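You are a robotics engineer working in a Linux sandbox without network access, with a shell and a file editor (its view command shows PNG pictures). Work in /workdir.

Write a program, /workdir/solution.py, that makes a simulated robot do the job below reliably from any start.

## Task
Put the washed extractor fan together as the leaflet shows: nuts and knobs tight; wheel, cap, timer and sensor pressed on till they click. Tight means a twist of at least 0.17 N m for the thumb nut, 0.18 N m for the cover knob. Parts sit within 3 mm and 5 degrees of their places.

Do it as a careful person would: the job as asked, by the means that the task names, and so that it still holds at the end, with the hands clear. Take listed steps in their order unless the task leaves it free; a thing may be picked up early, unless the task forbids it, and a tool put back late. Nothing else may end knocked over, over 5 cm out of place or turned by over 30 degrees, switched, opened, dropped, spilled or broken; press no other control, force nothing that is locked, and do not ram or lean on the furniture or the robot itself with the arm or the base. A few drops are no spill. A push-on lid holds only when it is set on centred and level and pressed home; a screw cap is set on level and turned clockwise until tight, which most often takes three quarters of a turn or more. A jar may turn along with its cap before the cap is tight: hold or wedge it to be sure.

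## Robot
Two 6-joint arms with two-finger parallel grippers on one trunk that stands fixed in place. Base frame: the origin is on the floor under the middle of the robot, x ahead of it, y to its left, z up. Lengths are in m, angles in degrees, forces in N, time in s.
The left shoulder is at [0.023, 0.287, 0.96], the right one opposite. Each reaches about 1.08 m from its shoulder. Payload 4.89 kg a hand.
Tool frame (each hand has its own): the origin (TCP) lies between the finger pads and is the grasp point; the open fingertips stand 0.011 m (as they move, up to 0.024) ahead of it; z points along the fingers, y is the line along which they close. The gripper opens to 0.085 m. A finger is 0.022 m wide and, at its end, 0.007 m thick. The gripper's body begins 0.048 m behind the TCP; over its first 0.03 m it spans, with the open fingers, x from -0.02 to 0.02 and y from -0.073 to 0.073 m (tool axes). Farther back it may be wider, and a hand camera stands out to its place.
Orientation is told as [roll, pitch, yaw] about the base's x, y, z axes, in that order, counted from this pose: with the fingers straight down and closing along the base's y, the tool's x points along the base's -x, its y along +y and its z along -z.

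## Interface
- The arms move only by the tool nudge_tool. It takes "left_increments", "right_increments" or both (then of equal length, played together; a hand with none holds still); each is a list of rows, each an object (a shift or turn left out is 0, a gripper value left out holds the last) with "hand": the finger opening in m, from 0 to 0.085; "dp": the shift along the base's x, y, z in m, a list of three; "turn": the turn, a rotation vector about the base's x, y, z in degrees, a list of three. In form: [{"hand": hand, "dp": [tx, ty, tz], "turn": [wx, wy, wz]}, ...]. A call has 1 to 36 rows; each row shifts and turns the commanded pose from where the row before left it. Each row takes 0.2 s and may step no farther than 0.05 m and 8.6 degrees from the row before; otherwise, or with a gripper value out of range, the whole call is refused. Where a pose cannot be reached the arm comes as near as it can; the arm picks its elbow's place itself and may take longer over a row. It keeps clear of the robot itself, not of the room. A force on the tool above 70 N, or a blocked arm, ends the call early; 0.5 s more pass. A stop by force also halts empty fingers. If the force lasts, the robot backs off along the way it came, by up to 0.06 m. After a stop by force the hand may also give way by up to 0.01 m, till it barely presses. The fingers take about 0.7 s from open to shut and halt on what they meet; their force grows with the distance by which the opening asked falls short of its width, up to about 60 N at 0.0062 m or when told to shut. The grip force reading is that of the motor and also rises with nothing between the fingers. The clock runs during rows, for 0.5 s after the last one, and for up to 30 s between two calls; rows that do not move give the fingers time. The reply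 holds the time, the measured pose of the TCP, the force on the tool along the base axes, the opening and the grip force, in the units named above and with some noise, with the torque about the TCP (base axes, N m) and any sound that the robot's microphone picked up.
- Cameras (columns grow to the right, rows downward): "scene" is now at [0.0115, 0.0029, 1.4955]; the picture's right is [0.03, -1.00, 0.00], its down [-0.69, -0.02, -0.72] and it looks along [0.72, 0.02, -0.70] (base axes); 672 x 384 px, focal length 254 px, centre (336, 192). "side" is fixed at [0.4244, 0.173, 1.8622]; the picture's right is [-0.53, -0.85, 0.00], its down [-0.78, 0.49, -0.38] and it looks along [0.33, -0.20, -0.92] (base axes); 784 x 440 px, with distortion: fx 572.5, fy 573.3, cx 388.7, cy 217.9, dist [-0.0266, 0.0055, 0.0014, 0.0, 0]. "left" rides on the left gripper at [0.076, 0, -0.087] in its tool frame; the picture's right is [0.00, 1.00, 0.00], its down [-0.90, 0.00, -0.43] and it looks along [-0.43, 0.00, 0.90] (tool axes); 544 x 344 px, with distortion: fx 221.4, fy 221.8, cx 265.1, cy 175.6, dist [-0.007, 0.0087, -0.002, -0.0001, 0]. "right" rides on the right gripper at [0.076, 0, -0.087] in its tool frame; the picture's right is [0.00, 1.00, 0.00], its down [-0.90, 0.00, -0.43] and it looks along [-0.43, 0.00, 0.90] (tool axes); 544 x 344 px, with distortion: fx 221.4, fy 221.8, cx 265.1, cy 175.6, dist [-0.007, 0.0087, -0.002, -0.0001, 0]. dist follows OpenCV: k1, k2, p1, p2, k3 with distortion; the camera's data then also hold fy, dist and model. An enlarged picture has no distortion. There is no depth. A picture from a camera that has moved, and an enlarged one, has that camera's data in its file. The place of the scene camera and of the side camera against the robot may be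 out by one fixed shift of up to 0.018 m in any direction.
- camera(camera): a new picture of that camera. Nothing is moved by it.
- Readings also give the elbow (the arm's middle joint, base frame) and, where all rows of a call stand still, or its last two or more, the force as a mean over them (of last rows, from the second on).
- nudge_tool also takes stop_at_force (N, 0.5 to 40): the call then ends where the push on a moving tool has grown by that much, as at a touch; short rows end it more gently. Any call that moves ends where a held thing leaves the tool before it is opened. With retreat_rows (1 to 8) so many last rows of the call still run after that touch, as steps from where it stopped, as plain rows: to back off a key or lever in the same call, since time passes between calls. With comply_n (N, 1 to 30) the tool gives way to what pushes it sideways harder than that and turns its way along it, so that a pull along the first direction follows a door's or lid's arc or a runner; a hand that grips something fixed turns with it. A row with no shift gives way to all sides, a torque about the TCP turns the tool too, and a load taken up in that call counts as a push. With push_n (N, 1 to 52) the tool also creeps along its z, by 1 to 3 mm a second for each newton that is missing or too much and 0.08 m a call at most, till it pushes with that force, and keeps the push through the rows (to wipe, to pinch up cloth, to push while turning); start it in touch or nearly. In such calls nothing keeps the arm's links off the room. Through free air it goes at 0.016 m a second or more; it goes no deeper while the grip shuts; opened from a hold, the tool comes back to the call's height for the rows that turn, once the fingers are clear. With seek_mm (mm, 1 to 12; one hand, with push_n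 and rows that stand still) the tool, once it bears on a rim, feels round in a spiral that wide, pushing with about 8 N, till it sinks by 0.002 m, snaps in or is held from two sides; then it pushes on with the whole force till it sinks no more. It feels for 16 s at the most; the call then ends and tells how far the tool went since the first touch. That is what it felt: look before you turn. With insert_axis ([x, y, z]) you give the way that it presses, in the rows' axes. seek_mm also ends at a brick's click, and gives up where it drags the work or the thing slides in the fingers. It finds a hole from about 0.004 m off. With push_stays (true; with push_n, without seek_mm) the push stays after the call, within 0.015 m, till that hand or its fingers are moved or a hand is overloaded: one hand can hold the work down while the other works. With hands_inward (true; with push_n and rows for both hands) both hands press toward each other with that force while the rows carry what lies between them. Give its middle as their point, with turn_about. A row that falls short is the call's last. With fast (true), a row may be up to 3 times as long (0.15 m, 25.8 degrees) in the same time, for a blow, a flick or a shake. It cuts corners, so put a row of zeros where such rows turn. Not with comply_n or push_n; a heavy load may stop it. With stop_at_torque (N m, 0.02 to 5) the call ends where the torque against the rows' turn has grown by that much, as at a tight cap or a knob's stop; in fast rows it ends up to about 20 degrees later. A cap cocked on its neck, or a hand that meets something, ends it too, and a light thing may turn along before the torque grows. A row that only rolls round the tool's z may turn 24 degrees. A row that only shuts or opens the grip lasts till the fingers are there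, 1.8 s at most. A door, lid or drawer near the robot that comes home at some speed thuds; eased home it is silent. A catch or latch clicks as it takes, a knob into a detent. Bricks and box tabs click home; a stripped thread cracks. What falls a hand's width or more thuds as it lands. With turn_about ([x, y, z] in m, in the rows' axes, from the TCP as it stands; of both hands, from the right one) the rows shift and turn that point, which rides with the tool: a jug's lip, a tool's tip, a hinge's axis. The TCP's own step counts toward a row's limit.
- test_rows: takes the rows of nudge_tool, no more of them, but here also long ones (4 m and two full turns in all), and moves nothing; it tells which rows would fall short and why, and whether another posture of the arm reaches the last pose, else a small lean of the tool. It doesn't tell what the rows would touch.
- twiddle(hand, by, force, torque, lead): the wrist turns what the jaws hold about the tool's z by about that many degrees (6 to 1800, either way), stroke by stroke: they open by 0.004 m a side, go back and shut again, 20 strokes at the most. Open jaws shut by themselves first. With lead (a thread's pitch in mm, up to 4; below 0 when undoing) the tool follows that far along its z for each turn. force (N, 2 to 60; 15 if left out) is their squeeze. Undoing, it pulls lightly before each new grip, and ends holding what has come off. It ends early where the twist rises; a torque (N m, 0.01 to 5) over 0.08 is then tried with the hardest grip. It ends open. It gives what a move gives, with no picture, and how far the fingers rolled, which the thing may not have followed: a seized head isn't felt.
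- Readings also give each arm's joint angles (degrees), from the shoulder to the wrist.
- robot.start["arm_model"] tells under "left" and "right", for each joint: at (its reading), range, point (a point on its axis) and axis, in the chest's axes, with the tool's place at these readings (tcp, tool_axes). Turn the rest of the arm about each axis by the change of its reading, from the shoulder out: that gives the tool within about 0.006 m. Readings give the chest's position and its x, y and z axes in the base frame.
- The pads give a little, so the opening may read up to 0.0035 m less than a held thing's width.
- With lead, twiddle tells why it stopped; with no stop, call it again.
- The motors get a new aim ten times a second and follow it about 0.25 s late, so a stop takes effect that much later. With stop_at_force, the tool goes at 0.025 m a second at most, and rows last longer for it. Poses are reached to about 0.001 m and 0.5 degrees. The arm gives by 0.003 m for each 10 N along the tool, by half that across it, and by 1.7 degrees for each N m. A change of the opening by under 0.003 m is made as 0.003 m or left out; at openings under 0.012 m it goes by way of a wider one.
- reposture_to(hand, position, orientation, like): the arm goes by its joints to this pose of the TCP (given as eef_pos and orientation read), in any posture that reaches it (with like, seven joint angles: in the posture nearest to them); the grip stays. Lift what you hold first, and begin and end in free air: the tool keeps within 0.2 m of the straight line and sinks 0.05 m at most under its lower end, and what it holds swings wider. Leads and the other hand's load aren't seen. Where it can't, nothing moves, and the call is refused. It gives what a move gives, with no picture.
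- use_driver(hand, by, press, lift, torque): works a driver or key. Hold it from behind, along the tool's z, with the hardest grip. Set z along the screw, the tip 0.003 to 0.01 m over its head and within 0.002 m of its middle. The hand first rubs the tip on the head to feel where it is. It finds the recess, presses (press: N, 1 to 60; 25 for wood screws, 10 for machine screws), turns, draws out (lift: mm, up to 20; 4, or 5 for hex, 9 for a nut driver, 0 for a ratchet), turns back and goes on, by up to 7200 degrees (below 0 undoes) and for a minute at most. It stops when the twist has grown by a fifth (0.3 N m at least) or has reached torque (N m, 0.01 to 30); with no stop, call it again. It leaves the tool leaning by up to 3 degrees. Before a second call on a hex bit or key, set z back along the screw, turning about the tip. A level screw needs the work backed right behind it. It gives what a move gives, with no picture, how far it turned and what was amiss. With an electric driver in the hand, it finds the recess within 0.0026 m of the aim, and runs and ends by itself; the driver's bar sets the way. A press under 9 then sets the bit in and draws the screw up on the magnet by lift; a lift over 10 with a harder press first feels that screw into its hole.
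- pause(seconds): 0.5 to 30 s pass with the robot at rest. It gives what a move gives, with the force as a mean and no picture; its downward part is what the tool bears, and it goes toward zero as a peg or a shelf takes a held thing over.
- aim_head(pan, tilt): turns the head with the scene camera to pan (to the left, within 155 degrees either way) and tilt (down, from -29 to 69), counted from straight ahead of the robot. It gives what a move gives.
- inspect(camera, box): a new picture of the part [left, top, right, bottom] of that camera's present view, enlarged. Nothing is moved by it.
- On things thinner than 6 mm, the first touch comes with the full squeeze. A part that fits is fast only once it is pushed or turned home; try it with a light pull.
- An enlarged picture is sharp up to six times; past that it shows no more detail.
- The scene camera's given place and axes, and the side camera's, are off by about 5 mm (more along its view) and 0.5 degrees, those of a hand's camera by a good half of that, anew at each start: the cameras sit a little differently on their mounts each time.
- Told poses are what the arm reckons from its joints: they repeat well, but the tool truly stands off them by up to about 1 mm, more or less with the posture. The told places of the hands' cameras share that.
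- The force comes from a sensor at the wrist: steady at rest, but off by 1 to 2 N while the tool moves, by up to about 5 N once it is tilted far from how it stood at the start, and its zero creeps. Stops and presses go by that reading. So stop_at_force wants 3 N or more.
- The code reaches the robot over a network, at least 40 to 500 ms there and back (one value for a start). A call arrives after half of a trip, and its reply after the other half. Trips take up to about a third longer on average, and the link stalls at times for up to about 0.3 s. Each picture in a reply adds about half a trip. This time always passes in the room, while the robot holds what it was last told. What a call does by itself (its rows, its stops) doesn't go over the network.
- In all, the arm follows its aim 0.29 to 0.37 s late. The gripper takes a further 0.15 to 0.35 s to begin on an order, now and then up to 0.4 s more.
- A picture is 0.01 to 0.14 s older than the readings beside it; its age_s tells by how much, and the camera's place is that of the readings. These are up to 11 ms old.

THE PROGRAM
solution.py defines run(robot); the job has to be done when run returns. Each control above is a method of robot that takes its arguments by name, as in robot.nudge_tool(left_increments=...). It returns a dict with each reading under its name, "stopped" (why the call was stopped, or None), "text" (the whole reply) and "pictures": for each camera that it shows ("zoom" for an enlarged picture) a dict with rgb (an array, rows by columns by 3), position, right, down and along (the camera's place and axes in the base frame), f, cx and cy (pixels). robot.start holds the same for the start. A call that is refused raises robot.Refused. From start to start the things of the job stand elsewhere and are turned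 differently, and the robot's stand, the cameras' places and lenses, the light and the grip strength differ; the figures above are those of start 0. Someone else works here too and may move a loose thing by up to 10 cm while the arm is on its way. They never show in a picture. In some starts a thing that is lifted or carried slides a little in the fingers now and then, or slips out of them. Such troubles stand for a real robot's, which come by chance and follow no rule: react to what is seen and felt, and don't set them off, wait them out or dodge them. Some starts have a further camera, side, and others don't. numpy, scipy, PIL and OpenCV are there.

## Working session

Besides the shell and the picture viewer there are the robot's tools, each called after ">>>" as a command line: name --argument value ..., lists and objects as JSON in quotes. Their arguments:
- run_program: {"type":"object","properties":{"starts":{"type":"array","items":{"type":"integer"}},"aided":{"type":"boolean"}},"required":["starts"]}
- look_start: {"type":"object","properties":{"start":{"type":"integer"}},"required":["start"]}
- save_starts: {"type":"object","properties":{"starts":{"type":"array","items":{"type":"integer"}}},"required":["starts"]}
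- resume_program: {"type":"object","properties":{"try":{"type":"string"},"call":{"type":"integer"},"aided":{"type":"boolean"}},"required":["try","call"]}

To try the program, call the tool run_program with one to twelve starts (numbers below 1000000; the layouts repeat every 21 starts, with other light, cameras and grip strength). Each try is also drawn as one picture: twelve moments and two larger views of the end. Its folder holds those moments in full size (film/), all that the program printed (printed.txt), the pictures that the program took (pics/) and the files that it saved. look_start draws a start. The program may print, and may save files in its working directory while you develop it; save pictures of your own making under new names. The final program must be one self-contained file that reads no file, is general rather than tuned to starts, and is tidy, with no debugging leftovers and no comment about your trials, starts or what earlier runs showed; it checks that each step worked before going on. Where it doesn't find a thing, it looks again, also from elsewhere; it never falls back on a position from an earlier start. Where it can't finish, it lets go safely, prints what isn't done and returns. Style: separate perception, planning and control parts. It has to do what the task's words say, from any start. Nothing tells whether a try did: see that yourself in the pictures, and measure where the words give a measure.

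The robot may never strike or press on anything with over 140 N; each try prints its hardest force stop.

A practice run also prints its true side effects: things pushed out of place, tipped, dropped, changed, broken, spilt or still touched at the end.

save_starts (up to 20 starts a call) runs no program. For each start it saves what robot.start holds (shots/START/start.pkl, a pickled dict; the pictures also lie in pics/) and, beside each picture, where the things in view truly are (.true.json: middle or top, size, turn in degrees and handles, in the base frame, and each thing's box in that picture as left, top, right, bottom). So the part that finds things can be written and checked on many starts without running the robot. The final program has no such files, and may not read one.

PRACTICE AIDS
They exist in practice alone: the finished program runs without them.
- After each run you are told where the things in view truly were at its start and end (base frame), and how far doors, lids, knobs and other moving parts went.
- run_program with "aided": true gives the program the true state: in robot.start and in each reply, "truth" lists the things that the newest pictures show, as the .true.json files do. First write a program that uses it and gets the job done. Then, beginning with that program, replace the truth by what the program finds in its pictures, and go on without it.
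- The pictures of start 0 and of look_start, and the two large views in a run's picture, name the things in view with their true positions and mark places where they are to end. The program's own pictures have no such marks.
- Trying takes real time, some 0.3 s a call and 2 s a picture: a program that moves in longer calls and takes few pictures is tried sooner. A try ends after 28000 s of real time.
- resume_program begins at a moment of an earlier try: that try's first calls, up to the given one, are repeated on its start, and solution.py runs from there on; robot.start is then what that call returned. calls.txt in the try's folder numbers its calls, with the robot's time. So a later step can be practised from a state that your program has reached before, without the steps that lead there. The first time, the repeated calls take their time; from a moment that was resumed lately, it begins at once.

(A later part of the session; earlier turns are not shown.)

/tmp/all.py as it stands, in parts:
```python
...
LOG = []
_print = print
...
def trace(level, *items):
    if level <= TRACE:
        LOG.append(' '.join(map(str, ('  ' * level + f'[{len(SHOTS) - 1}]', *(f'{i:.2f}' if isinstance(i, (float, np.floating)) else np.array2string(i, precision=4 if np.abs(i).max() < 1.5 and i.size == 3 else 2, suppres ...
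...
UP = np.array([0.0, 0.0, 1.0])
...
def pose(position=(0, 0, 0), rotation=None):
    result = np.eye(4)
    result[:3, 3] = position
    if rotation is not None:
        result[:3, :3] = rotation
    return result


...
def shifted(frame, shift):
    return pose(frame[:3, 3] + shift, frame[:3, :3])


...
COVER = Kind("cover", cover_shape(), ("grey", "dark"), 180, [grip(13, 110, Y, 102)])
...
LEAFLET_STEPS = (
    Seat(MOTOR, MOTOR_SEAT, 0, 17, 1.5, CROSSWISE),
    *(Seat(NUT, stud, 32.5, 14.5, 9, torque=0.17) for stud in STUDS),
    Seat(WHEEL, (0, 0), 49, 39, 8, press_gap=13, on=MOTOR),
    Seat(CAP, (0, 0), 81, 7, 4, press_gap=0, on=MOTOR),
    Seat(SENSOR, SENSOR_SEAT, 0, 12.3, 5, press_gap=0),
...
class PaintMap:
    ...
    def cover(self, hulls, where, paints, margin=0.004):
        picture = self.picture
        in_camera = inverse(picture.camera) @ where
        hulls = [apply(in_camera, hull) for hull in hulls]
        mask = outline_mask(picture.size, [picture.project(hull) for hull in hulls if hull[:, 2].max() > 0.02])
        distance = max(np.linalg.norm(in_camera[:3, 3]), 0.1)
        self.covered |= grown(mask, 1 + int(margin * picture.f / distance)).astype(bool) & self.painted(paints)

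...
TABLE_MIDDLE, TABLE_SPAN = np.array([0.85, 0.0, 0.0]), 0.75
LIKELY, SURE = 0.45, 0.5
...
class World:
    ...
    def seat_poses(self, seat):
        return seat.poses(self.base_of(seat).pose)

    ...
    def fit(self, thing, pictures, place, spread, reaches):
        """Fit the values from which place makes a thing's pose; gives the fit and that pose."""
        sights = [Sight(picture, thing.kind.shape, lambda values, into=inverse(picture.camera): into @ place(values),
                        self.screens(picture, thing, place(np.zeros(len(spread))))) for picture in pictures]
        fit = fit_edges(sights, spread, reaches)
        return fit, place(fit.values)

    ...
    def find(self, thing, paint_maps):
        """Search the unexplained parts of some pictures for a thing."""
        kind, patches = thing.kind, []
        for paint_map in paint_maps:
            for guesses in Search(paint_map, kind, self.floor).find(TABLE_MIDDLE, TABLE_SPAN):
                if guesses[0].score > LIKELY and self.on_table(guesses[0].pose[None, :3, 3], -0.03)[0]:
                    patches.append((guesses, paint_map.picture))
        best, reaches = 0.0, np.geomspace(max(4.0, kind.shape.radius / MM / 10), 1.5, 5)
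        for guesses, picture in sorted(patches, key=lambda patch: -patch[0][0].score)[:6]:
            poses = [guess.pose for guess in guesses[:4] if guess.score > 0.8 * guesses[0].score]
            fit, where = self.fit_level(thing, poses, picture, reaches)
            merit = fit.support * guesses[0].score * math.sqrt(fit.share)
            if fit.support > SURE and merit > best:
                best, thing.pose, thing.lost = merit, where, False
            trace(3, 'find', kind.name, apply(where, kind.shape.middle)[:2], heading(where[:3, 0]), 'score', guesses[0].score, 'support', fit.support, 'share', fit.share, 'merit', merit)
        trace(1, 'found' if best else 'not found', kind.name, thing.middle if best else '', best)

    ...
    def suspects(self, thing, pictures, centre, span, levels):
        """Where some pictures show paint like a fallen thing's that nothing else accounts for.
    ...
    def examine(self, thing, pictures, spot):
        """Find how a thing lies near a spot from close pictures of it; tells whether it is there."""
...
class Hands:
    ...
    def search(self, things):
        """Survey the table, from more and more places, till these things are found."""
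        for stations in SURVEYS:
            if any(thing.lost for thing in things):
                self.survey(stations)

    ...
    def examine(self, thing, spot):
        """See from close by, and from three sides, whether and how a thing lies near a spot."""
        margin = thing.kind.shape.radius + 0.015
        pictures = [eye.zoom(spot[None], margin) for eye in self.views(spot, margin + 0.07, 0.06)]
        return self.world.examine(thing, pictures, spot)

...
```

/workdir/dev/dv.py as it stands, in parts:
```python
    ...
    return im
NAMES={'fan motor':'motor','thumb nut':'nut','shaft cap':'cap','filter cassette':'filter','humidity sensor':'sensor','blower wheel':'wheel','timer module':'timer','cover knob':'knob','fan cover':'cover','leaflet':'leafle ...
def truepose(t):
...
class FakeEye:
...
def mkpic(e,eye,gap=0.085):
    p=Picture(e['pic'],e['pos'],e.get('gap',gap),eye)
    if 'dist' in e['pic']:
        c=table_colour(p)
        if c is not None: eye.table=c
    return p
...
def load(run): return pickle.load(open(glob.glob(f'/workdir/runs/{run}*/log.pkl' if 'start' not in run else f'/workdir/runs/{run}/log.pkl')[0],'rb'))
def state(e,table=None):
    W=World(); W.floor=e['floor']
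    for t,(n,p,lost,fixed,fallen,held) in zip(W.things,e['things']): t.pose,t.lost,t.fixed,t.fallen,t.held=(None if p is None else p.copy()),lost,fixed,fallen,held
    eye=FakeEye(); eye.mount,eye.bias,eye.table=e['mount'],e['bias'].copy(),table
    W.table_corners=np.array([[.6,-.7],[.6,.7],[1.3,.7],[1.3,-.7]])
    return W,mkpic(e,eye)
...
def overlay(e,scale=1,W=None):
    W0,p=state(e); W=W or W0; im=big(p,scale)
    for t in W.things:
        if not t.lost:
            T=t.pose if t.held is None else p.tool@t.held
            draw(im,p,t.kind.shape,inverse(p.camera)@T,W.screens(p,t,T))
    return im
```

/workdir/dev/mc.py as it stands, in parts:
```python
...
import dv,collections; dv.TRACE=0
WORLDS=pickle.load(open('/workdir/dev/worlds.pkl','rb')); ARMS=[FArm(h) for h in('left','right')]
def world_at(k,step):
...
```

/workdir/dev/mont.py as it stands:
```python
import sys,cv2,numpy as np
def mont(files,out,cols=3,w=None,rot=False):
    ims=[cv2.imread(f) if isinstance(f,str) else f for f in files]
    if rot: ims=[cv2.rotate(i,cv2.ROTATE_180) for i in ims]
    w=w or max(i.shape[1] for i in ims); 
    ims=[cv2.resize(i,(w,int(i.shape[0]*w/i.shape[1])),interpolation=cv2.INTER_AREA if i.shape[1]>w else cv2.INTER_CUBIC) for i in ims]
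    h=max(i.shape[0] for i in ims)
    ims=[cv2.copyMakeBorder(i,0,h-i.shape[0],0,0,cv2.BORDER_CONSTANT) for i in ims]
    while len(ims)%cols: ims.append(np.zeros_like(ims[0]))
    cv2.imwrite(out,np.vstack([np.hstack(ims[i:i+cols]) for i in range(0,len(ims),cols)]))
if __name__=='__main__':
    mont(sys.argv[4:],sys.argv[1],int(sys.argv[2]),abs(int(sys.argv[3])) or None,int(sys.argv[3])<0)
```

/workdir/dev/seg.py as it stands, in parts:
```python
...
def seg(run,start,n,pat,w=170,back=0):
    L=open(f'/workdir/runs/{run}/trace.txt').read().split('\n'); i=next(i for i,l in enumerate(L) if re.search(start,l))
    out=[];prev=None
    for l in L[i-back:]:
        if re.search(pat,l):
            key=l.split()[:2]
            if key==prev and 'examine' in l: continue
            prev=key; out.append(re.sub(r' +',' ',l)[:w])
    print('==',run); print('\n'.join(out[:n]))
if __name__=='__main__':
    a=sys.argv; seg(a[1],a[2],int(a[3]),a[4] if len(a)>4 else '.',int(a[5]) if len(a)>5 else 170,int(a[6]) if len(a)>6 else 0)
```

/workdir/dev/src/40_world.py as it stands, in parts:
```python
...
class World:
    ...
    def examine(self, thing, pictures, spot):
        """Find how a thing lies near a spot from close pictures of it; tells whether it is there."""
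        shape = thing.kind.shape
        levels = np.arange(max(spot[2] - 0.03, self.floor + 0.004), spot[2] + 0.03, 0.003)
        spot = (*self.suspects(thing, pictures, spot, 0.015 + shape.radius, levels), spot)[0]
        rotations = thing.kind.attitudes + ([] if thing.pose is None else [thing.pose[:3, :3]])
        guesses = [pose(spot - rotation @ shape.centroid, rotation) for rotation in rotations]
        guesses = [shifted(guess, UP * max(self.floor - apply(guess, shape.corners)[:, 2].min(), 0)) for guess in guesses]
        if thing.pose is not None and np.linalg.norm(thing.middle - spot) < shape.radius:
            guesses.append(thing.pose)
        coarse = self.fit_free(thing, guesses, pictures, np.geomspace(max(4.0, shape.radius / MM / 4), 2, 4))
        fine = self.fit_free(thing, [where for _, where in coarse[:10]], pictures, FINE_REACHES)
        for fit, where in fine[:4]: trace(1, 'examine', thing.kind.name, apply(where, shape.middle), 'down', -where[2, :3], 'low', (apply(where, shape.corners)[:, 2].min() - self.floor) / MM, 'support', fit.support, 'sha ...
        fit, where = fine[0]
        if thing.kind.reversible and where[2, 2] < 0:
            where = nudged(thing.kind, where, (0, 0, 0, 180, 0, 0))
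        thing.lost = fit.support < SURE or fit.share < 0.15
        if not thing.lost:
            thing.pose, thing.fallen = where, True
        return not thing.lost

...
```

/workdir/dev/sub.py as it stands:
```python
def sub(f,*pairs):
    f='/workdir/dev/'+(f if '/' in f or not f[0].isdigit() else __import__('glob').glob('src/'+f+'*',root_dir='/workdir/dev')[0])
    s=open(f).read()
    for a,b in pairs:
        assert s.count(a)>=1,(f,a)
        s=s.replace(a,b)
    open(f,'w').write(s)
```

```bash
cd /workdir/dev; cat > e.py <<'EOF'
from dv import *
import dv
L=load('030_start2')
for t in L[122]['things']:
    if t[0] in('knob','timer'): dv._print(t[0],None if t[1] is None else t[1][:3,3],t[2:5])
dv._print([(t['name'],t['centre']) for e in L[118:126] for t in e['truth'] or [] if 'knob' in t['name']][:8])
ims=[cv2.resize(overlay(L[i]),(544,344)) for i in (122,123,124)]
L=load('030_start12'); ims+=[cv2.resize(overlay(L[i]),(544,344)) for i in (39,40,41)]
cv2.imwrite('/tmp/a.png',np.vstack([np.hstack(ims[:3]),np.hstack(ims[3:])]))
EOF
python e.py
```

```text
timer [0.597 0.078 0.753] (False, False, False)
knob [0.643 0.316 0.74 ] (False, False, False)
knob [0.563 0.053 0.74 ] (False, False, False)
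[('cover knob', [0.635, 0.218, 0.75]), ('cover knob', [0.642, 0.315, 0.75]), ('cover knob', [0.635, 0.218, 0.75]), ('cover knob', [0.642, 0.315, 0.75]), ('cover knob', [0.635, 0.218, 0.75]), ('cover knob', [0.642, 0.315, 0.75]), ('cover knob', [0.635, 0.218, 0.75]), ('cover knob', [0.642, 0.315, 0.75])]
```

View /tmp/a.png

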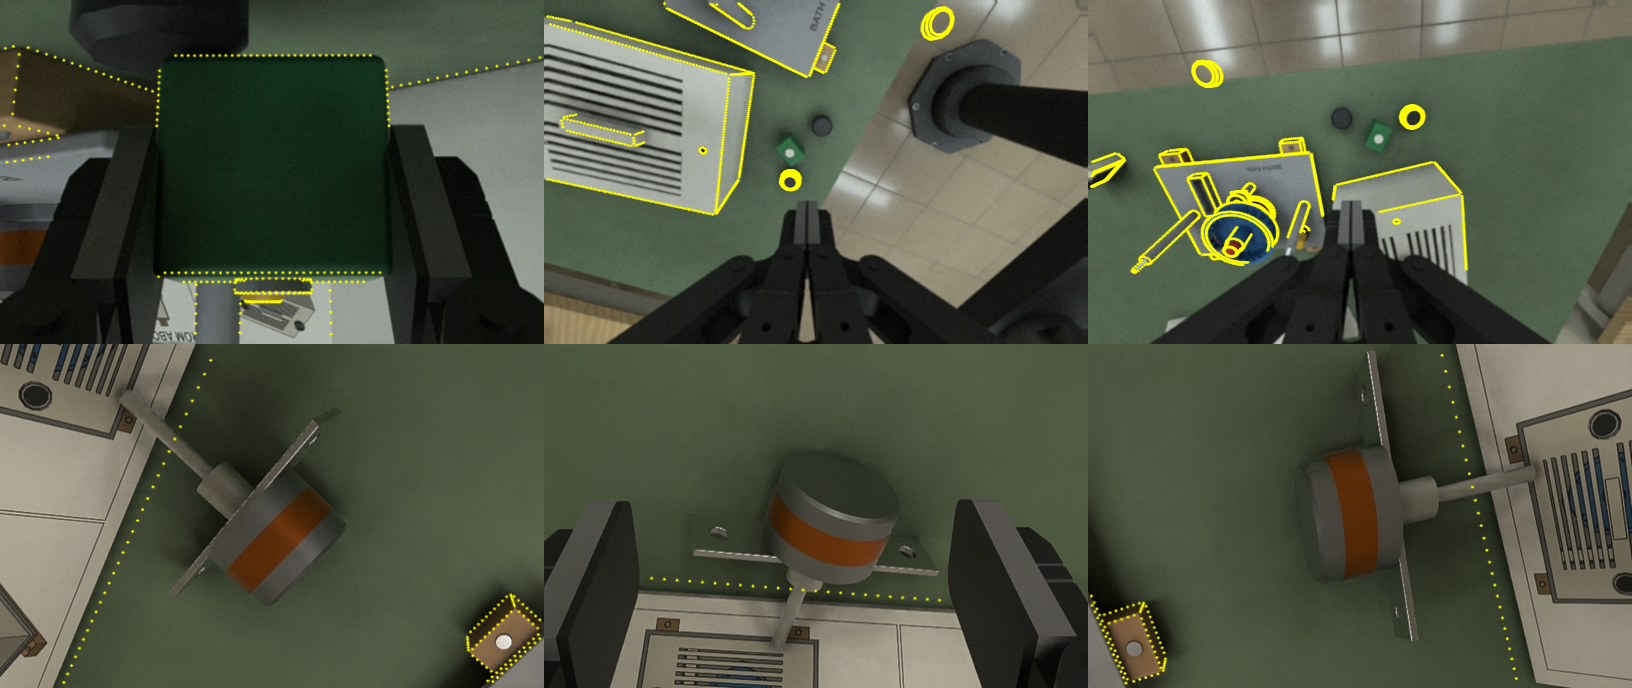

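```bash
cd /workdir/dev; grep -E 'found knob|confirm knob' ../runs/030_start2/trace.txt | head -12 | cut -c1-120; cat > e.py <<'EOF'
from dv import *
import dv,re
RN={'motor':'fan motor','thumb nut':'thumb nut','cap':'shaft cap','filter':'filter cassette','sensor':'humidity sensor','wheel':'blower wheel','timer':'timer module','knob':'cover knob','cover':'fan cover'}
merits=[]
for f in sorted(glob.glob('/workdir/runs/0[23]*/trace.txt')):
    if f.split('/')[3]<'022': continue
    L=pickle.load(open(f.replace('trace.txt','log.pkl'),'rb'))
    for m in re.finditer(r'\[(\d+)\] (not found|found) ([a-z ]+?) +(\[.*?\])? ?([\d.]+)\n',open(f).read()):
        i=int(m[1]); name=m[3]
        if name not in RN: continue
        T=[t for e in L[max(i-12,0):i+1] for t in e['truth'] or [] if t['name']==RN[name]]
        if m[2]=='not found':
            if i<12: dv._print(f.split('/')[3],i,'not found',name)
            continue
        p=np.array(m[4][1:-1].split(),float); d=min([np.linalg.norm((p-t['centre'])[:2]) for t in T],default=9)
        if d>0.02: dv._print(f.split('/')[3],i,name,p,m[5],f'off {d:.3f}')
        else: merits.append(float(m[5]))
dv._print(len(merits),np.percentile(merits,[0,1,5,50]))
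EOF
python e.py
```

```text
  [11] found knob [0.643  0.3147 0.75  ] 0.48
  [11] found knob [0.6355 0.2184 0.75  ] 0.46
    [29] confirm knob score 0.26 shown 1.00 support 0.83 share 0.66 moved [0.13 0.52]
  [29] found knob [0.5628 0.0527 0.75  ] 0.32
    [39] confirm knob score 0.76 shown 1.00 support 0.75 share 0.66 moved [-0.47  0.81]
    [125] confirm knob score 0.72 shown 1.00 support 0.78 share 0.64 moved [-0.27 -0.3 ]
    [129] confirm knob score 0.82 shown 1.00 support 0.72 share 0.63 moved [-0.34 -0.01]
    [139] confirm knob score 0.36 shown 1.00 support 0.33 share 0.65 moved [7.01 8.76]
  [139] found knob [0.6344 0.2172 0.75  ] 0.43
    [152] confirm knob score 0.73 shown 1.00 support 0.78 share 0.66 moved [0.36 0.6 ]
    [152] confirm knob score 0.76 shown 1.00 support 0.75 share 0.66 moved [1.2  0.39]
    [166] confirm knob score 0.74 shown 1.00 support 0.78 share 0.66 moved [ 0.43 -1.14]
022_start6 89 knob [0.561 0.2   0.75 ] 0.33 off 0.065
028_start15 86 knob [0.661 0.25  0.75 ] 0.23 off 0.060
028_start17 88 knob [0.54  0.199 0.75 ] 0.32 off 0.079
030_start0 261 knob [0.612 0.159 0.75 ] 0.34 off 0.126
030_start12 205 knob [0.56  0.007 0.75 ] 0.34 off 0.209
030_start12 214 knob [0.563 0.013 0.75 ] 0.30 off 0.202
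030_start2 29 knob [0.563 0.053 0.75 ] 0.32 off 0.180
642 [0.24 0.35 0.43 0.52]
```

```bash
cd /workdir/dev; cat > e1.py <<'EOF'
from sub import sub
sub('40',
('LIKELY, SURE = 0.45, 0.5','LIKELY, SURE, CERTAIN = 0.45, 0.5, 0.7'),
('self.on_table(guesses[0].pose[None, :3, 3], -0.03)[0]','self.on_table(guesses[0].pose[None, :3, 3])[0]'),
('def on_table(self, points, margin):','def on_table(self, points, margin=0.003):'),
('if guess.score > LIKELY and fit.support > SURE:','if fit.support > (SURE if guess.score > LIKELY else CERTAIN):'),
('return spots[self.on_table(spots, -0.01)]','return spots[self.on_table(spots)]'),
('''        The broad faces of the plate and the cover do not account for anything dark."""''','''        The broad faces of the plate and the cover account for nothing dark, and the plate not for the cover."""'''),
('''            if other is not thing and not other.lost:
                hulls, paints''','''            if other is not thing and not other.lost and not (thing.kind is COVER and other.fixed):
                hulls, paints'''))
EOF
python e1.py; cat > e.py <<'EOF'
from dv import *
import dv,re; dv.TRACE=1
def replay(run,pat,name,nth=0):
    T=open(f'/workdir/runs/{run}/trace.txt').read(); T=T[T.index(pat):]
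    i=int(re.search(r'\[(\d+)\] suspects '+name,T)[1]); L=load(run)
    W,_=state(L[i]); W.table_corners=pickle.load(open('worlds.pkl','rb'))[int(run[9:])%21][1]
    eye=FakeEye(); eye.mount,eye.bias=L[i]['mount'],L[i]['bias']
    pics=[mkpic(L[j],eye) for j in (i-2,i-1,i)]
    th=next(t for t in W.things if t.kind.name==name and t.lost)
    dv._print(run,name,'last',th.middle,[(t['centre']) for t in L[i]['truth'] if name in t['name']])
    sp=W.suspects(th,pics,TABLE_MIDDLE,TABLE_SPAN,W.floor+np.arange(0.005,0.15,0.01)); dv._print(sp)
    return W,th,L,i,eye,sp
if __name__=='__main__':
  for run in ('030_start11','030_start5'):
    W,th,L,i,eye,sp=replay(run,'SABOTAGE cover','cover'); dv.LOG.clear()
    dv._print(W.examine(th,[mkpic(L[j],eye) for j in (i+1,i+2,i+3)],sp[0])); dv._print('\n'.join(l[:150] for l in dv.LOG[:3]))
  replay('030_start9','SABOTAGE knob','knob'); replay('030_start2','SABOTAGE filter','filter'); replay('030_start5','SABOTAGE filter','filter')
EOF
python e.py
```

```text
030_start11 cover last [ 0.765 -0.001  0.799] [[0.758, 0.086, 0.839], [0.701, 0.356, 0.75], [0.679, 0.266, 0.75]]
[[0.775 0.    0.745]]
False
  [-1] suspects cover [[0.8, 0.174, 0.765]]
  [-1] examine cover [0.7937 0.1632 0.8449] down [-0.9908  0.0089  0.135 ] low -12.37 support 0.40 share 0.27 evidence -1.38
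  [-1] examine cover [0.7944 0.1574 0.8407] down [-0.9998 -0.0093 -0.0157] low -13.00 support 0.27 share 0.24 evidence -74.24
030_start5 cover last [ 0.822 -0.052  0.811] [[0.796, 0.036, 0.835], [0.682, 0.106, 0.75], [0.668, 0.227, 0.75]]
[[ 0.825 -0.025  0.755]]
False
  [-1] suspects cover [[0.858, -0.009, 0.777], [0.767, 0.149, 0.756]]
  [-1] examine cover [ 0.8731 -0.0161  0.8963] down [-0.4642 -0.5674  0.6801] low 29.68 support 0.48 share 0.18 evidence 33.00
  [-1] examine cover [ 0.8503 -0.0143  0.8803] down [-0.7522  0.6586 -0.0211] low 0.77 support 0.36 share 0.21 evidence -18.41
030_start9 knob last [ 0.764 -0.041  0.75 ] [[0.765, 0.142, 0.873], [0.761, -0.018, 0.873]]
[]
030_start2 filter last [ 0.727 -0.002  0.765] [[0.724, -0.002, 0.795]]
[[ 0.592 -0.053  0.805]]
030_start5 filter last [ 0.777 -0.101  0.765] [[0.777, -0.102, 0.789]]
[]
```

```bash
cd /workdir/dev; cat > e1.py <<'EOF'
from sub import sub
sub('40',
('''        The broad faces of the plate and the cover account for nothing dark, and the plate not for the cover."""''','''        The broad faces of the plate and the cover do not account for anything dark."""'''),
('''            if other is not thing and not other.lost and not (thing.kind is COVER and other.fixed):''','''            if other is not thing and not other.lost:'''),
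('''        """Find how a thing lies near a spot from close pictures of it; tells whether it is there."""
        shape = thing.kind.shape
''','''        """Find how a thing lies near a spot from close pictures of it; tells whether it is there."""
        shape, guesses = thing.kind.shape, []
        if thing.pose is not None and np.linalg.norm(thing.middle - spot) < shape.radius:
            steps = np.arange(-2, 3) * shape.radius / 3.5
            guesses = [shifted(thing.pose, (x, y, 0)) for x, y in product(steps, steps)]
'''),
('''        guesses = [pose(spot - rotation @ shape.centroid, rotation) for rotation in rotations]
''','''        guesses += [pose(spot - rotation @ shape.centroid, rotation) for rotation in rotations]
'''),
('''        if thing.pose is not None and np.linalg.norm(thing.middle - spot) < shape.radius:
            guesses.append(thing.pose)
''',''))
EOF
python e1.py; cat > e2.py <<'EOF'
from e import *
for run in ('030_start11','030_start5'):
    W,th,L,i,eye,sp=replay(run,'SABOTAGE cover','cover'); dv.LOG.clear()
    th.pose=shifted(W.seat_poses(LEAFLET_STEPS[8])[0],UP*0.008); t0=time.time()
    dv._print(W.examine(th,[mkpic(L[j],eye) for j in (i+1,i+2,i+3)],th.middle),time.time()-t0); dv._print('\n'.join(l[:150] for l in dv.LOG[:3]))
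ims=[]
for run,pat,name in (('030_start9','SABOTAGE knob','knob'),('030_start11','SABOTAGE cover','cover')):
    W,th,L,i,eye,sp=replay(run,pat,name); ims+=[L[j]['pic']['rgb'][:,:,::-1] for j in (i-2,i-1,i)]
cv2.imwrite('/tmp/a.png',np.vstack([np.hstack(ims[:3]),np.hstack(ims[3:])]))
EOF
python e2.py
```

```text
030_start11 cover last [ 0.765 -0.001  0.799] [[0.758, 0.086, 0.839], [0.701, 0.356, 0.75], [0.679, 0.266, 0.75]]
[[0.85  0.176 0.745]]
False 12.681580543518066
  [-1] suspects cover [[0.807, 0.174, 0.8]]
  [-1] examine cover [0.7245 0.0886 0.8127] down [ 0.1351  0.1163 -0.984 ] low -9.26 support 0.48 share 0.27 evidence 51.53
  [-1] examine cover [0.7616 0.0868 0.8289] down [ 0.2135  0.0126 -0.9769] low 7.08 support 0.46 share 0.29 evidence 41.79
030_start5 cover last [ 0.822 -0.052  0.811] [[0.796, 0.036, 0.835], [0.682, 0.106, 0.75], [0.668, 0.227, 0.75]]
[[0.925 0.075 0.765]
 [0.8   0.125 0.765]]
False 11.209383249282837
  [-1] suspects cover [[0.798, 0.124, 0.8]]
  [-1] examine cover [0.783  0.1102 0.8598] down [-0.9995  0.0284 -0.0112] low 4.84 support 0.46 share 0.19 evidence 27.82
  [-1] examine cover [0.7757 0.1242 0.8824] down [-0.4982  0.867  -0.0123] low 14.80 support 0.45 share 0.19 evidence 22.05
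030_start9 knob last [ 0.764 -0.041  0.75 ] [[0.765, 0.142, 0.873], [0.761, -0.018, 0.873]]
[]
030_start11 cover last [ 0.765 -0.001  0.799] [[0.758, 0.086, 0.839], [0.701, 0.356, 0.75], [0.679, 0.266, 0.75]]
[[0.85  0.176 0.745]]
```

View /tmp/a.png

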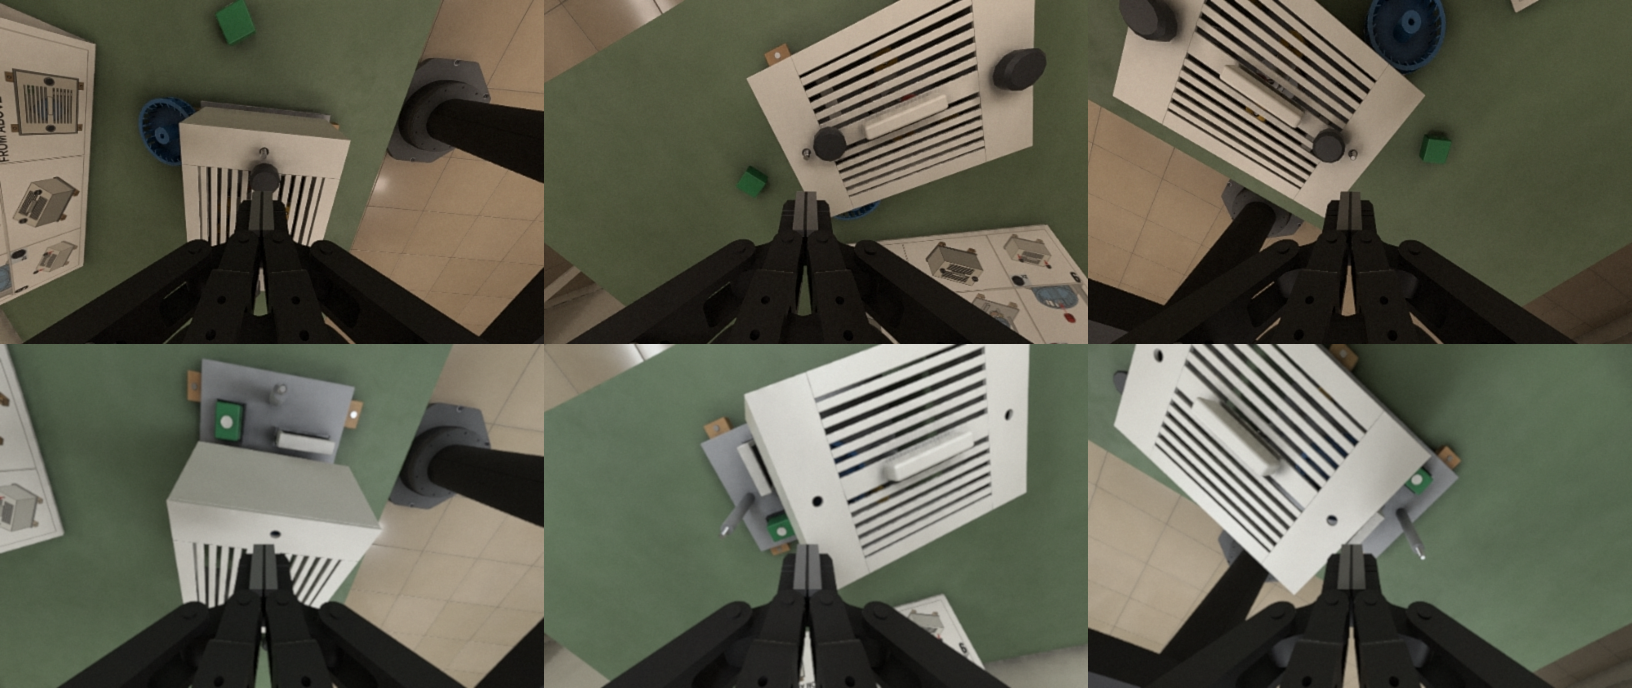

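```bash
cd /workdir/dev; wc -l src/*.py; cat src/80_job.py
```

```text
    25 src/00_head.py
     9 src/01_trace.py
    12 src/02_debug.py
    87 src/10_geometry.py
   172 src/20_shapes.py
   107 src/22_models.py
   151 src/24_kinds.py
   156 src/30_edges.py
   150 src/35_finding.py
    31 src/38_eye.py
   271 src/40_world.py
    71 src/50_reach.py
   102 src/52_relief.py
   322 src/55_plans.py
    97 src/60_arm.py
   134 src/65_hands.py
   243 src/70_skills.py
   116 src/80_job.py
    64 src/99_debug.py
  2320 total


# ======================================================================================
# The job
# ======================================================================================

ATTEMPTS = 14


def choose(world, seat):
    """The loose part for a seat that lies nearest to it."""
    loose = [thing for thing in world.things if thing.kind is seat.kind and not thing.fixed]
    place = world.seat_poses(seat)[0, :3, 3]
    return min(loose, key=lambda thing: np.inf if thing.pose is None else np.linalg.norm(thing.middle - place))


def measure_base(hands, seat):
    """Measure the part that another is to sit on."""
    base = hands.world.base_of(seat)
    arm, tool = hands.planner().upright_tool(base.pose[:3, 3] + UP * 0.14, 0.05, range(0, 360, 15), [hands.working])
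    hands.travel(arm, tool, 0.05)
    hands.world.measure(base, hands.look_at_seated(arm, base))


def bring(hands, thing, seat):
    """Get a part into its seat, by way of the table where it has to be turned or handed on."""
    for arm in hands.arms:
        arm.clicks = 0
    for _ in range(8):
        if thing.lost:
            hands.find_again(thing)
        if hands.world.pose_in_seat(thing, seat) is not None:
            thing.pose, thing.fixed = hands.world.pose_in_seat(thing, seat), True
            return
        plan = take(hands, thing, seat)
        if plan is None:
            drag(hands, thing)
        elif plan.seats:
            return insert(hands, plan.arm, thing, seat, plan.goal)
        else:
            set_down(hands, plan.arm, thing, plan.goal)
    raise Setback(f"the {thing.kind.name} does not get to its seat")


def fit_part(hands, thing, seat):
    """Do one of the leaflet's steps, or what is left of it."""
    if not thing.fixed:
        bring(hands, thing, seat)
    if seat.press_gap is not None and not hands.clicked:
        press(hands, thing, seat)
    if seat.torque is not None:
        screw(hands, thing, seat)
    check_home(hands, thing, seat)


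def free_hand(hands):
    """Get the hand at work empty and open again after a setback."""
    arm = hands.working
    thing = next((thing for thing in hands.world.things if thing.held is not None), None)
    if thing is not None and arm.gap > 0.002:
        put_aside(hands, arm, thing)
    elif thing is not None:
        thing.pose, thing.held = arm.tool @ thing.held, None
        thing.pose = shifted(thing.pose, UP * (hands.world.floor - thing.floor))
        thing.lost = thing.fallen = True
    elif arm is not None and arm.reading("gripper_force") > 5 and arm.gap > 0.003:
        arm.set_gap(open_gap(arm.gap))


def persist(hands, step):
    """Try a step till it works; the last setback is passed on."""
    for attempt in range(ATTEMPTS):
        try:
            if attempt:
                free_hand(hands)
            return step()
        except Setback as setback:
            if attempt == ATTEMPTS - 1:
                raise
            print(f"Trying again: {setback}")


def get_ready(hands):
    """Find the things, and calibrate both hands on the base plate."""
    for arm in hands.arms:
        hands.park(arm)
    hands.search(hands.world.things)
    if hands.world.plate.lost:
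        raise Setback("the base plate is nowhere to be seen")
    for arm in reversed(hands.arms):
        hands.calibrate(arm)


def withdraw(hands):
    """Leave the hands empty and clear of the work."""
    try:
        persist(hands, lambda: free_hand(hands))
        persist(hands, lambda: hands.working and hands.park(hands.working))
    except Setback as setback:
        print(f"The hands are not clear: {setback}")


def run(robot):
    hands = Hands(robot, World())
    steps = list(LEAFLET_STEPS[:STEPS])
    try:
        persist(hands, partial(get_ready, hands))
        while steps:
            seat = steps[0]
            if seat.kind is WHEEL:
                persist(hands, partial(measure_base, hands, seat))
            persist(hands, partial(fit_part, hands, choose(hands.world, seat), seat))
            steps.pop(0)
    except Setback as setback:
        print(f"Giving up: {setback}. Not fitted: {', '.join(seat.kind.name for seat in steps)}.")
    withdraw(hands)
```

```bash
cd /workdir/dev; cat src/40_world.py
```

```text
# ======================================================================================
# Perception: what is known of the things on the table
# ======================================================================================

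TABLE_HEIGHT = 0.74
TABLE_MIDDLE, TABLE_SPAN = np.array([0.85, 0.0, 0.0]), 0.75
LIKELY, SURE, CERTAIN = 0.45, 0.5, 0.7
FINE_REACHES = (3, 2, 1.3, 0.8, 0.5)


def slid(kind, where, values):
    """A pose shifted on the level by two values in mm and turned about its middle by a third."""
    turned = turned_about(where, apply(where, kind.shape.middle), rot_z(values[2]))
    return shifted(turned, [values[0] * MM, values[1] * MM, 0])


def nudged(kind, where, values):
    """A pose shifted by three values in mm and turned about its middle by three more, in its own axes."""
    return where @ pose(kind.shape.middle) @ small_pose(values) @ pose(-kind.shape.middle)


def best_fits(results):
    return sorted(results, key=lambda result: -result[0].evidence)


def is_upright(where):
    return where[2, 2] > 0.9


def spun(where, angle):
    """A pose turned about its own z."""
    return where @ pose(rotation=rot_z(angle))


def lookalikes(thing):
    """The poses that are hard to tell from a thing's own by the outline alone."""
    if is_upright(thing.pose) or thing.fallen:
        return [spun(thing.pose, angle) for angle in ((0, 10, -10) if thing.kind.period == 30 else (0,))]
    return [slid(thing.kind, thing.pose, (0, 0, angle)) for angle in (0, 90, 180, 270)]


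def turned_like(kind, where, other):
    """Of the poses in which a thing looks the same as in this one, the nearest to another."""
    angle = heading(where[:3, :3].T @ other[:3, 0])
    return spun(where, angle - wrap(angle, kind.period) if kind.period else angle) if is_upright(where) else where


class World:
    """The things, their poses, and the ways to bring these up to date from pictures."""

    def __init__(self):
        self.floor = TABLE_HEIGHT
        self.things = [Thing(kind) for kind in INVENTORY]
        self.plate = self.things[0]
        self.table_corners = np.zeros((0, 2))

    def standing(self):
        """The things whose place is known and that no hand holds."""
        return [thing for thing in self.things if thing.pose is not None and thing.held is None]

    def base_of(self, seat):
        return next(thing for thing in self.things if thing.kind is seat.on)

    def seat_poses(self, seat):
        return seat.poses(self.base_of(seat).pose)

    def pose_in_seat(self, thing, seat):
        """The exact pose of a thing that has been found standing in a seat; None if it does not."""
        for home in self.seat_poses(seat):
            off = inverse(home) @ thing.pose
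            if (np.hypot(*off[:2, 3]) < 2 * MM and -2 < off[2, 3] / MM < seat.slip
                    and np.linalg.norm(turn_vector(off[:3, :3])) < 9):
                return pose([*home[:2, 3], thing.pose[2, 3]], rot_z(heading(thing.pose[:3, 0])))
        return None

    def on_table(self, points, margin=0.003):
        sides = ConvexHull(self.table_corners).equations
        return (points[:, :2] @ sides[:, :2].T + sides[:, 2] < -margin).all(1)

    def screens(self, picture, subject, where):
        """Whatever else may hide a thing from a camera."""
        into = inverse(picture.camera)
        sight = unit(apply(into @ where, subject.kind.shape.middle))
        screens = [(picture.gripper, into @ picture.tool, 0.001)]
        for thing in self.things:
            if thing is not subject and not thing.lost:
                seen = into @ (thing.pose if thing.held is None else picture.tool @ thing.held)
                aside = np.linalg.norm(np.cross(apply(seen, thing.kind.shape.middle), sight))
                if aside < thing.kind.shape.radius + subject.kind.shape.radius:
                    screens.append((thing.kind.shape, seen, 0.0 if thing.fixed else 0.001))
        return screens

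    def fit(self, thing, pictures, place, spread, reaches):
        """Fit the values from which place makes a thing's pose; gives the fit and that pose."""
        sights = [Sight(picture, thing.kind.shape, lambda values, into=inverse(picture.camera): into @ place(values),
                        self.screens(picture, thing, place(np.zeros(len(spread))))) for picture in pictures]
        fit = fit_edges(sights, spread, reaches)
        return fit, place(fit.values)

    def fit_level(self, thing, guesses, picture, reaches):
        """Of some guesses at a resting thing's pose, the one that best fits a picture's edges."""
        spread = (2 * reaches[0], 2 * reaches[0], 10)
        return best_fits(self.fit(thing, [picture], partial(slid, thing.kind, guess), spread, reaches)
                         for guess in guesses)[0]

    def fit_free(self, thing, guesses, pictures, reaches):
        """Fit guesses at a thing's pose to some pictures, leaving it free to lie in any way."""
        spread = (2 * reaches[0],) * 3 + (20,) * 3
        return best_fits(self.fit(thing, pictures, partial(nudged, thing.kind, guess), spread, reaches)
                         for guess in guesses)

    def find(self, thing, paint_maps):
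        """Search the unexplained parts of some pictures for a thing."""
        kind, patches = thing.kind, []
        for paint_map in paint_maps:
            for guesses in Search(paint_map, kind, self.floor).find(TABLE_MIDDLE, TABLE_SPAN):
                if guesses[0].score > LIKELY and self.on_table(guesses[0].pose[None, :3, 3])[0]:
                    patches.append((guesses, paint_map.picture))
        best, reaches = 0.0, np.geomspace(max(4.0, kind.shape.radius / MM / 10), 1.5, 5)
        for guesses, picture in sorted(patches, key=lambda patch: -patch[0][0].score)[:6]:
            poses = [guess.pose for guess in guesses[:4] if guess.score > 0.8 * guesses[0].score]
            fit, where = self.fit_level(thing, poses, picture, reaches)
            merit = fit.support * guesses[0].score * math.sqrt(fit.share)
            if fit.support > SURE and merit > best:
                best, thing.pose, thing.lost = merit, where, False
            trace(3, 'find', kind.name, apply(where, kind.shape.middle)[:2], heading(where[:3, 0]), 'score', guesses[0].score, 'support', fit.support, 'share', fit.share, 'merit', merit)
        trace(1, 'found' if best else 'not found', kind.name, thing.middle if best else '', best)

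    def confirm(self, thing, paint_maps):
        """Follow a loose thing in the picture that shows it best; it is lost if it has left its place."""
        views = [(Search(paint_map, thing.kind, thing.floor).slide(thing.pose, 0.008), paint_map.picture)
                 for paint_map in paint_maps if np.linalg.norm((thing.middle - paint_map.picture.tool[:3, 3])[:2]) < 0.25]
        guess, picture = max(views, key=lambda view: view[0].shown, default=(None, None))
        if guess is None or guess.shown < 0.75:
            return
        fit, where = self.fit_level(thing, [guess.pose], picture, (4, 2.5, 1.5, 1))
        trace(2, 'confirm', thing.kind.name, 'score', guess.score, 'shown', guess.shown, 'support', fit.support, 'share', fit.share, 'moved', (where - thing.pose)[:2, 3] / MM)
        if fit.support > (SURE if guess.score > LIKELY else CERTAIN):
            thing.pose = where
        elif fit.share > 0.3:
            thing.lost = True

    def update(self, pictures):
        """Check the loose things in some wide pictures, and search these for the lost ones."""
        paint_maps = [PaintMap(picture) for picture in pictures]
        for paint_map in paint_maps:
            self._note_table(paint_map)
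        for searching in (False, True):
            for thing in self.things:
                if thing.lost != searching or thing.held is not None:
                    continue
                if not thing.fixed and not thing.fallen:
                    (self.find if searching else self.confirm)(thing, paint_maps)
                for paint_map in [] if thing.lost else paint_maps:
                    paint_map.cover(thing.kind.shape.hulls, thing.pose, thing.kind.paints)

    def _note_table(self, paint_map):
        camera = paint_map.picture.camera
        rays = paint_map.picture.rays(paint_map.table_top) @ camera[:3, :3].T
        rays = rays[rays[:, 2] < -0.5]
        corners = np.vstack([self.table_corners, camera[:2, 3] + rays[:, :2] * (self.floor - camera[2, 3]) / rays[:, 2:]])
        if len(corners) > 3:
            self.table_corners = corners[ConvexHull(corners).vertices]

    def suspects(self, thing, pictures, centre, span, levels):
        """Where some pictures show paint like a fallen thing's that nothing else accounts for.
        The broad faces of the plate and the cover do not account for anything dark."""
        paint_maps = [PaintMap(picture) for picture in pictures]
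        for paint_map, other in product(paint_maps, self.standing()):
            if other is not thing and not other.lost:
                hulls, paints = other.kind.shape.hulls, other.kind.paints
                broad = other.kind in (PLATE, COVER)
                paint_map.cover(hulls, other.pose, set(paints) - ({"dark"} if broad else set()))
                if broad:
                    paint_map.cover([hull for hull in hulls if np.ptp(hull, axis=0).max() < 0.12], other.pose, paints)
        spots = patch_middles(paint_maps, thing.kind, centre, span, levels, 6)
        trace(1, 'suspects', thing.kind.name, spots.round(3).tolist())
        return spots[self.on_table(spots)]

    def examine(self, thing, pictures, spot):
        """Find how a thing lies near a spot from close pictures of it; tells whether it is there."""
        shape, guesses = thing.kind.shape, []
        if thing.pose is not None and np.linalg.norm(thing.middle - spot) < shape.radius:
            steps = np.arange(-2, 3) * shape.radius / 3.5
            guesses = [shifted(thing.pose, (x, y, 0)) for x, y in product(steps, steps)]
        levels = np.arange(max(spot[2] - 0.03, self.floor + 0.004), spot[2] + 0.03, 0.003)
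        spot = (*self.suspects(thing, pictures, spot, 0.015 + shape.radius, levels), spot)[0]
        rotations = thing.kind.attitudes + ([] if thing.pose is None else [thing.pose[:3, :3]])
        guesses += [pose(spot - rotation @ shape.centroid, rotation) for rotation in rotations]
        guesses = [shifted(guess, UP * max(self.floor - apply(guess, shape.corners)[:, 2].min(), 0)) for guess in guesses]
        coarse = self.fit_free(thing, guesses, pictures, np.geomspace(max(4.0, shape.radius / MM / 4), 2, 4))
        fine = self.fit_free(thing, [where for _, where in coarse[:10]], pictures, FINE_REACHES)
        for fit, where in fine[:4]: trace(1, 'examine', thing.kind.name, apply(where, shape.middle), 'down', -where[2, :3], 'low', (apply(where, shape.corners)[:, 2].min() - self.floor) / MM, 'support', fit.support, 'share', fit.share, 'evidence', fit.evidence)
        fit, where = fine[0]
        if thing.kind.reversible and where[2, 2] < 0:
            where = nudged(thing.kind, where, (0, 0, 0, 180, 0, 0))
        thing.lost = fit.support < SURE or fit.share < 0.15
        if not thing.lost:
            thing.pose, thing.fallen = where, True
        return not thing.lost

    def measure(self, thing, picture):
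        """Refine a loose thing's pose from a close picture."""
        fit, where = self.fit_level(thing, lookalikes(thing), picture, FINE_REACHES)
        trace(1, 'measure', thing.kind.name, 'support', fit.support, 'share', fit.share, 'moved', (apply(where, thing.kind.shape.middle) - thing.middle)[:2] / MM, 'turn', heading((where @ inverse(thing.pose))[:3, 0]))
        if fit.support < SURE:
            thing.lost = True
            raise Setback(f"the {thing.kind.name} is not where it was")
        thing.pose = turned_like(thing.kind, where, thing.pose)

    def measure_held(self, thing, picture):
        """Refine how a thing sits in the fingers. Its depth there is known, unless it has slid."""
        pads = pose([0, 0, 0.016])

        def place(values):
            return picture.tool @ pads @ small_pose(values) @ inverse(pads) @ thing.held

        fit, where = self.fit(thing, [picture], place, (2, 1, 0.3, 0.5, 2, 1), FINE_REACHES)
        free, slipped = self.fit(thing, [picture], place, (5, 1, 5, 0.5, 8, 1), (8, 5) + FINE_REACHES)
        trace(1, 'held', thing.kind.name, fit.values, 'support', fit.support, 'share', fit.share, '| free', free.values, free.support)
        if free.support > fit.support + 0.1 or (abs(free.values[2]) > 1.5 and free.support > fit.support):
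            fit, where = free, slipped
        if fit.support < SURE:
            raise Setback(f"the {thing.kind.name} has shifted in the fingers")
        thing.held = inverse(picture.tool) @ where

    def measure_seated(self, thing, seat, picture):
        """Measure the height and yaw of a thing in its seat, where it can hardly lie off sideways;
        tells whether it stands straight there."""
        home = self.seat_poses(seat)[0, 2, 3]
        guesses = [shifted(guess, UP * (home + height * MM - guess[2, 3]))
                   for guess in lookalikes(thing) for height in np.arange(0, seat.slip, 3)]
        fit, where = best_fits(self.fit(thing, [picture], partial(nudged, thing.kind, guess), (0.4, 0.4, 4, 1.5, 1.5, 8),
                                        FINE_REACHES) for guess in guesses)[0]
        trace(1, 'seated', thing.kind.name, fit.values, 'height', (where[2, 3] - home) / MM, 'support', fit.support, 'share', fit.share)
        if fit.support < SURE or angle_between(where[:3, 2], UP) > 4:
            return False
        thing.pose = pose([*thing.pose[:2, 3], where[2, 3]], rot_z(heading(where[:3, 0])))
        return True

    def align(self, picture, subject):
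        """Correct a hand's bias from how the other fixed things show in its picture. The cover has too much play."""
        into = inverse(picture.camera)
        sights = [Sight(picture, thing.kind.shape, lambda v, at=thing.pose: into @ shifted(at, np.r_[v * MM, 0]),
                        self.screens(picture, thing, thing.pose))
                  for thing in self.things if thing.fixed and thing is not subject and thing.kind is not COVER]
        fit = fit_edges(sights, (1, 1), (2, 1.3, 0.8, 0.5))
        trace(1, 'align', fit.values, 'support', fit.support, 'evidence', fit.evidence, 'bias', picture.eye.bias / MM)
        if fit.evidence > 10:
            picture.eye.bias[:2] -= fit.values * MM

    def calibrate(self, eye, pictures, reaches):
        """Fit a camera's mount to its pictures of the plate. The first camera settles where the
        plate is; what a later fit finds different is the bias of that hand."""
        def place(picture, values):
            return inverse(picture.camera @ small_pose(values[:6])) @ slid(PLATE, self.plate.pose, values[6:])

        sights = [Sight(picture, PLATE.shape, partial(place, picture),
                        self.screens(picture, self.plate, self.plate.pose)) for picture in pictures]
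        fit = fit_edges(sights, (4, 4, 4, 0.6, 0.6, 0.6, 6, 6, 2), reaches)
        trace(1, 'calibrate', fit.values, 'support', fit.support)
        if fit.support < SURE:
            self.plate.lost = True
            raise Setback("the base plate does not show as it should")
        eye.mount = eye.mount @ small_pose(fit.values[:6])
        if self.plate.fixed:
            eye.bias[:2] -= fit.values[6:8] * MM
        self.plate.pose = slid(PLATE, self.plate.pose, fit.values[6:] * ((0, 0, 1) if self.plate.fixed else 1))
        self.plate.fixed = True
```

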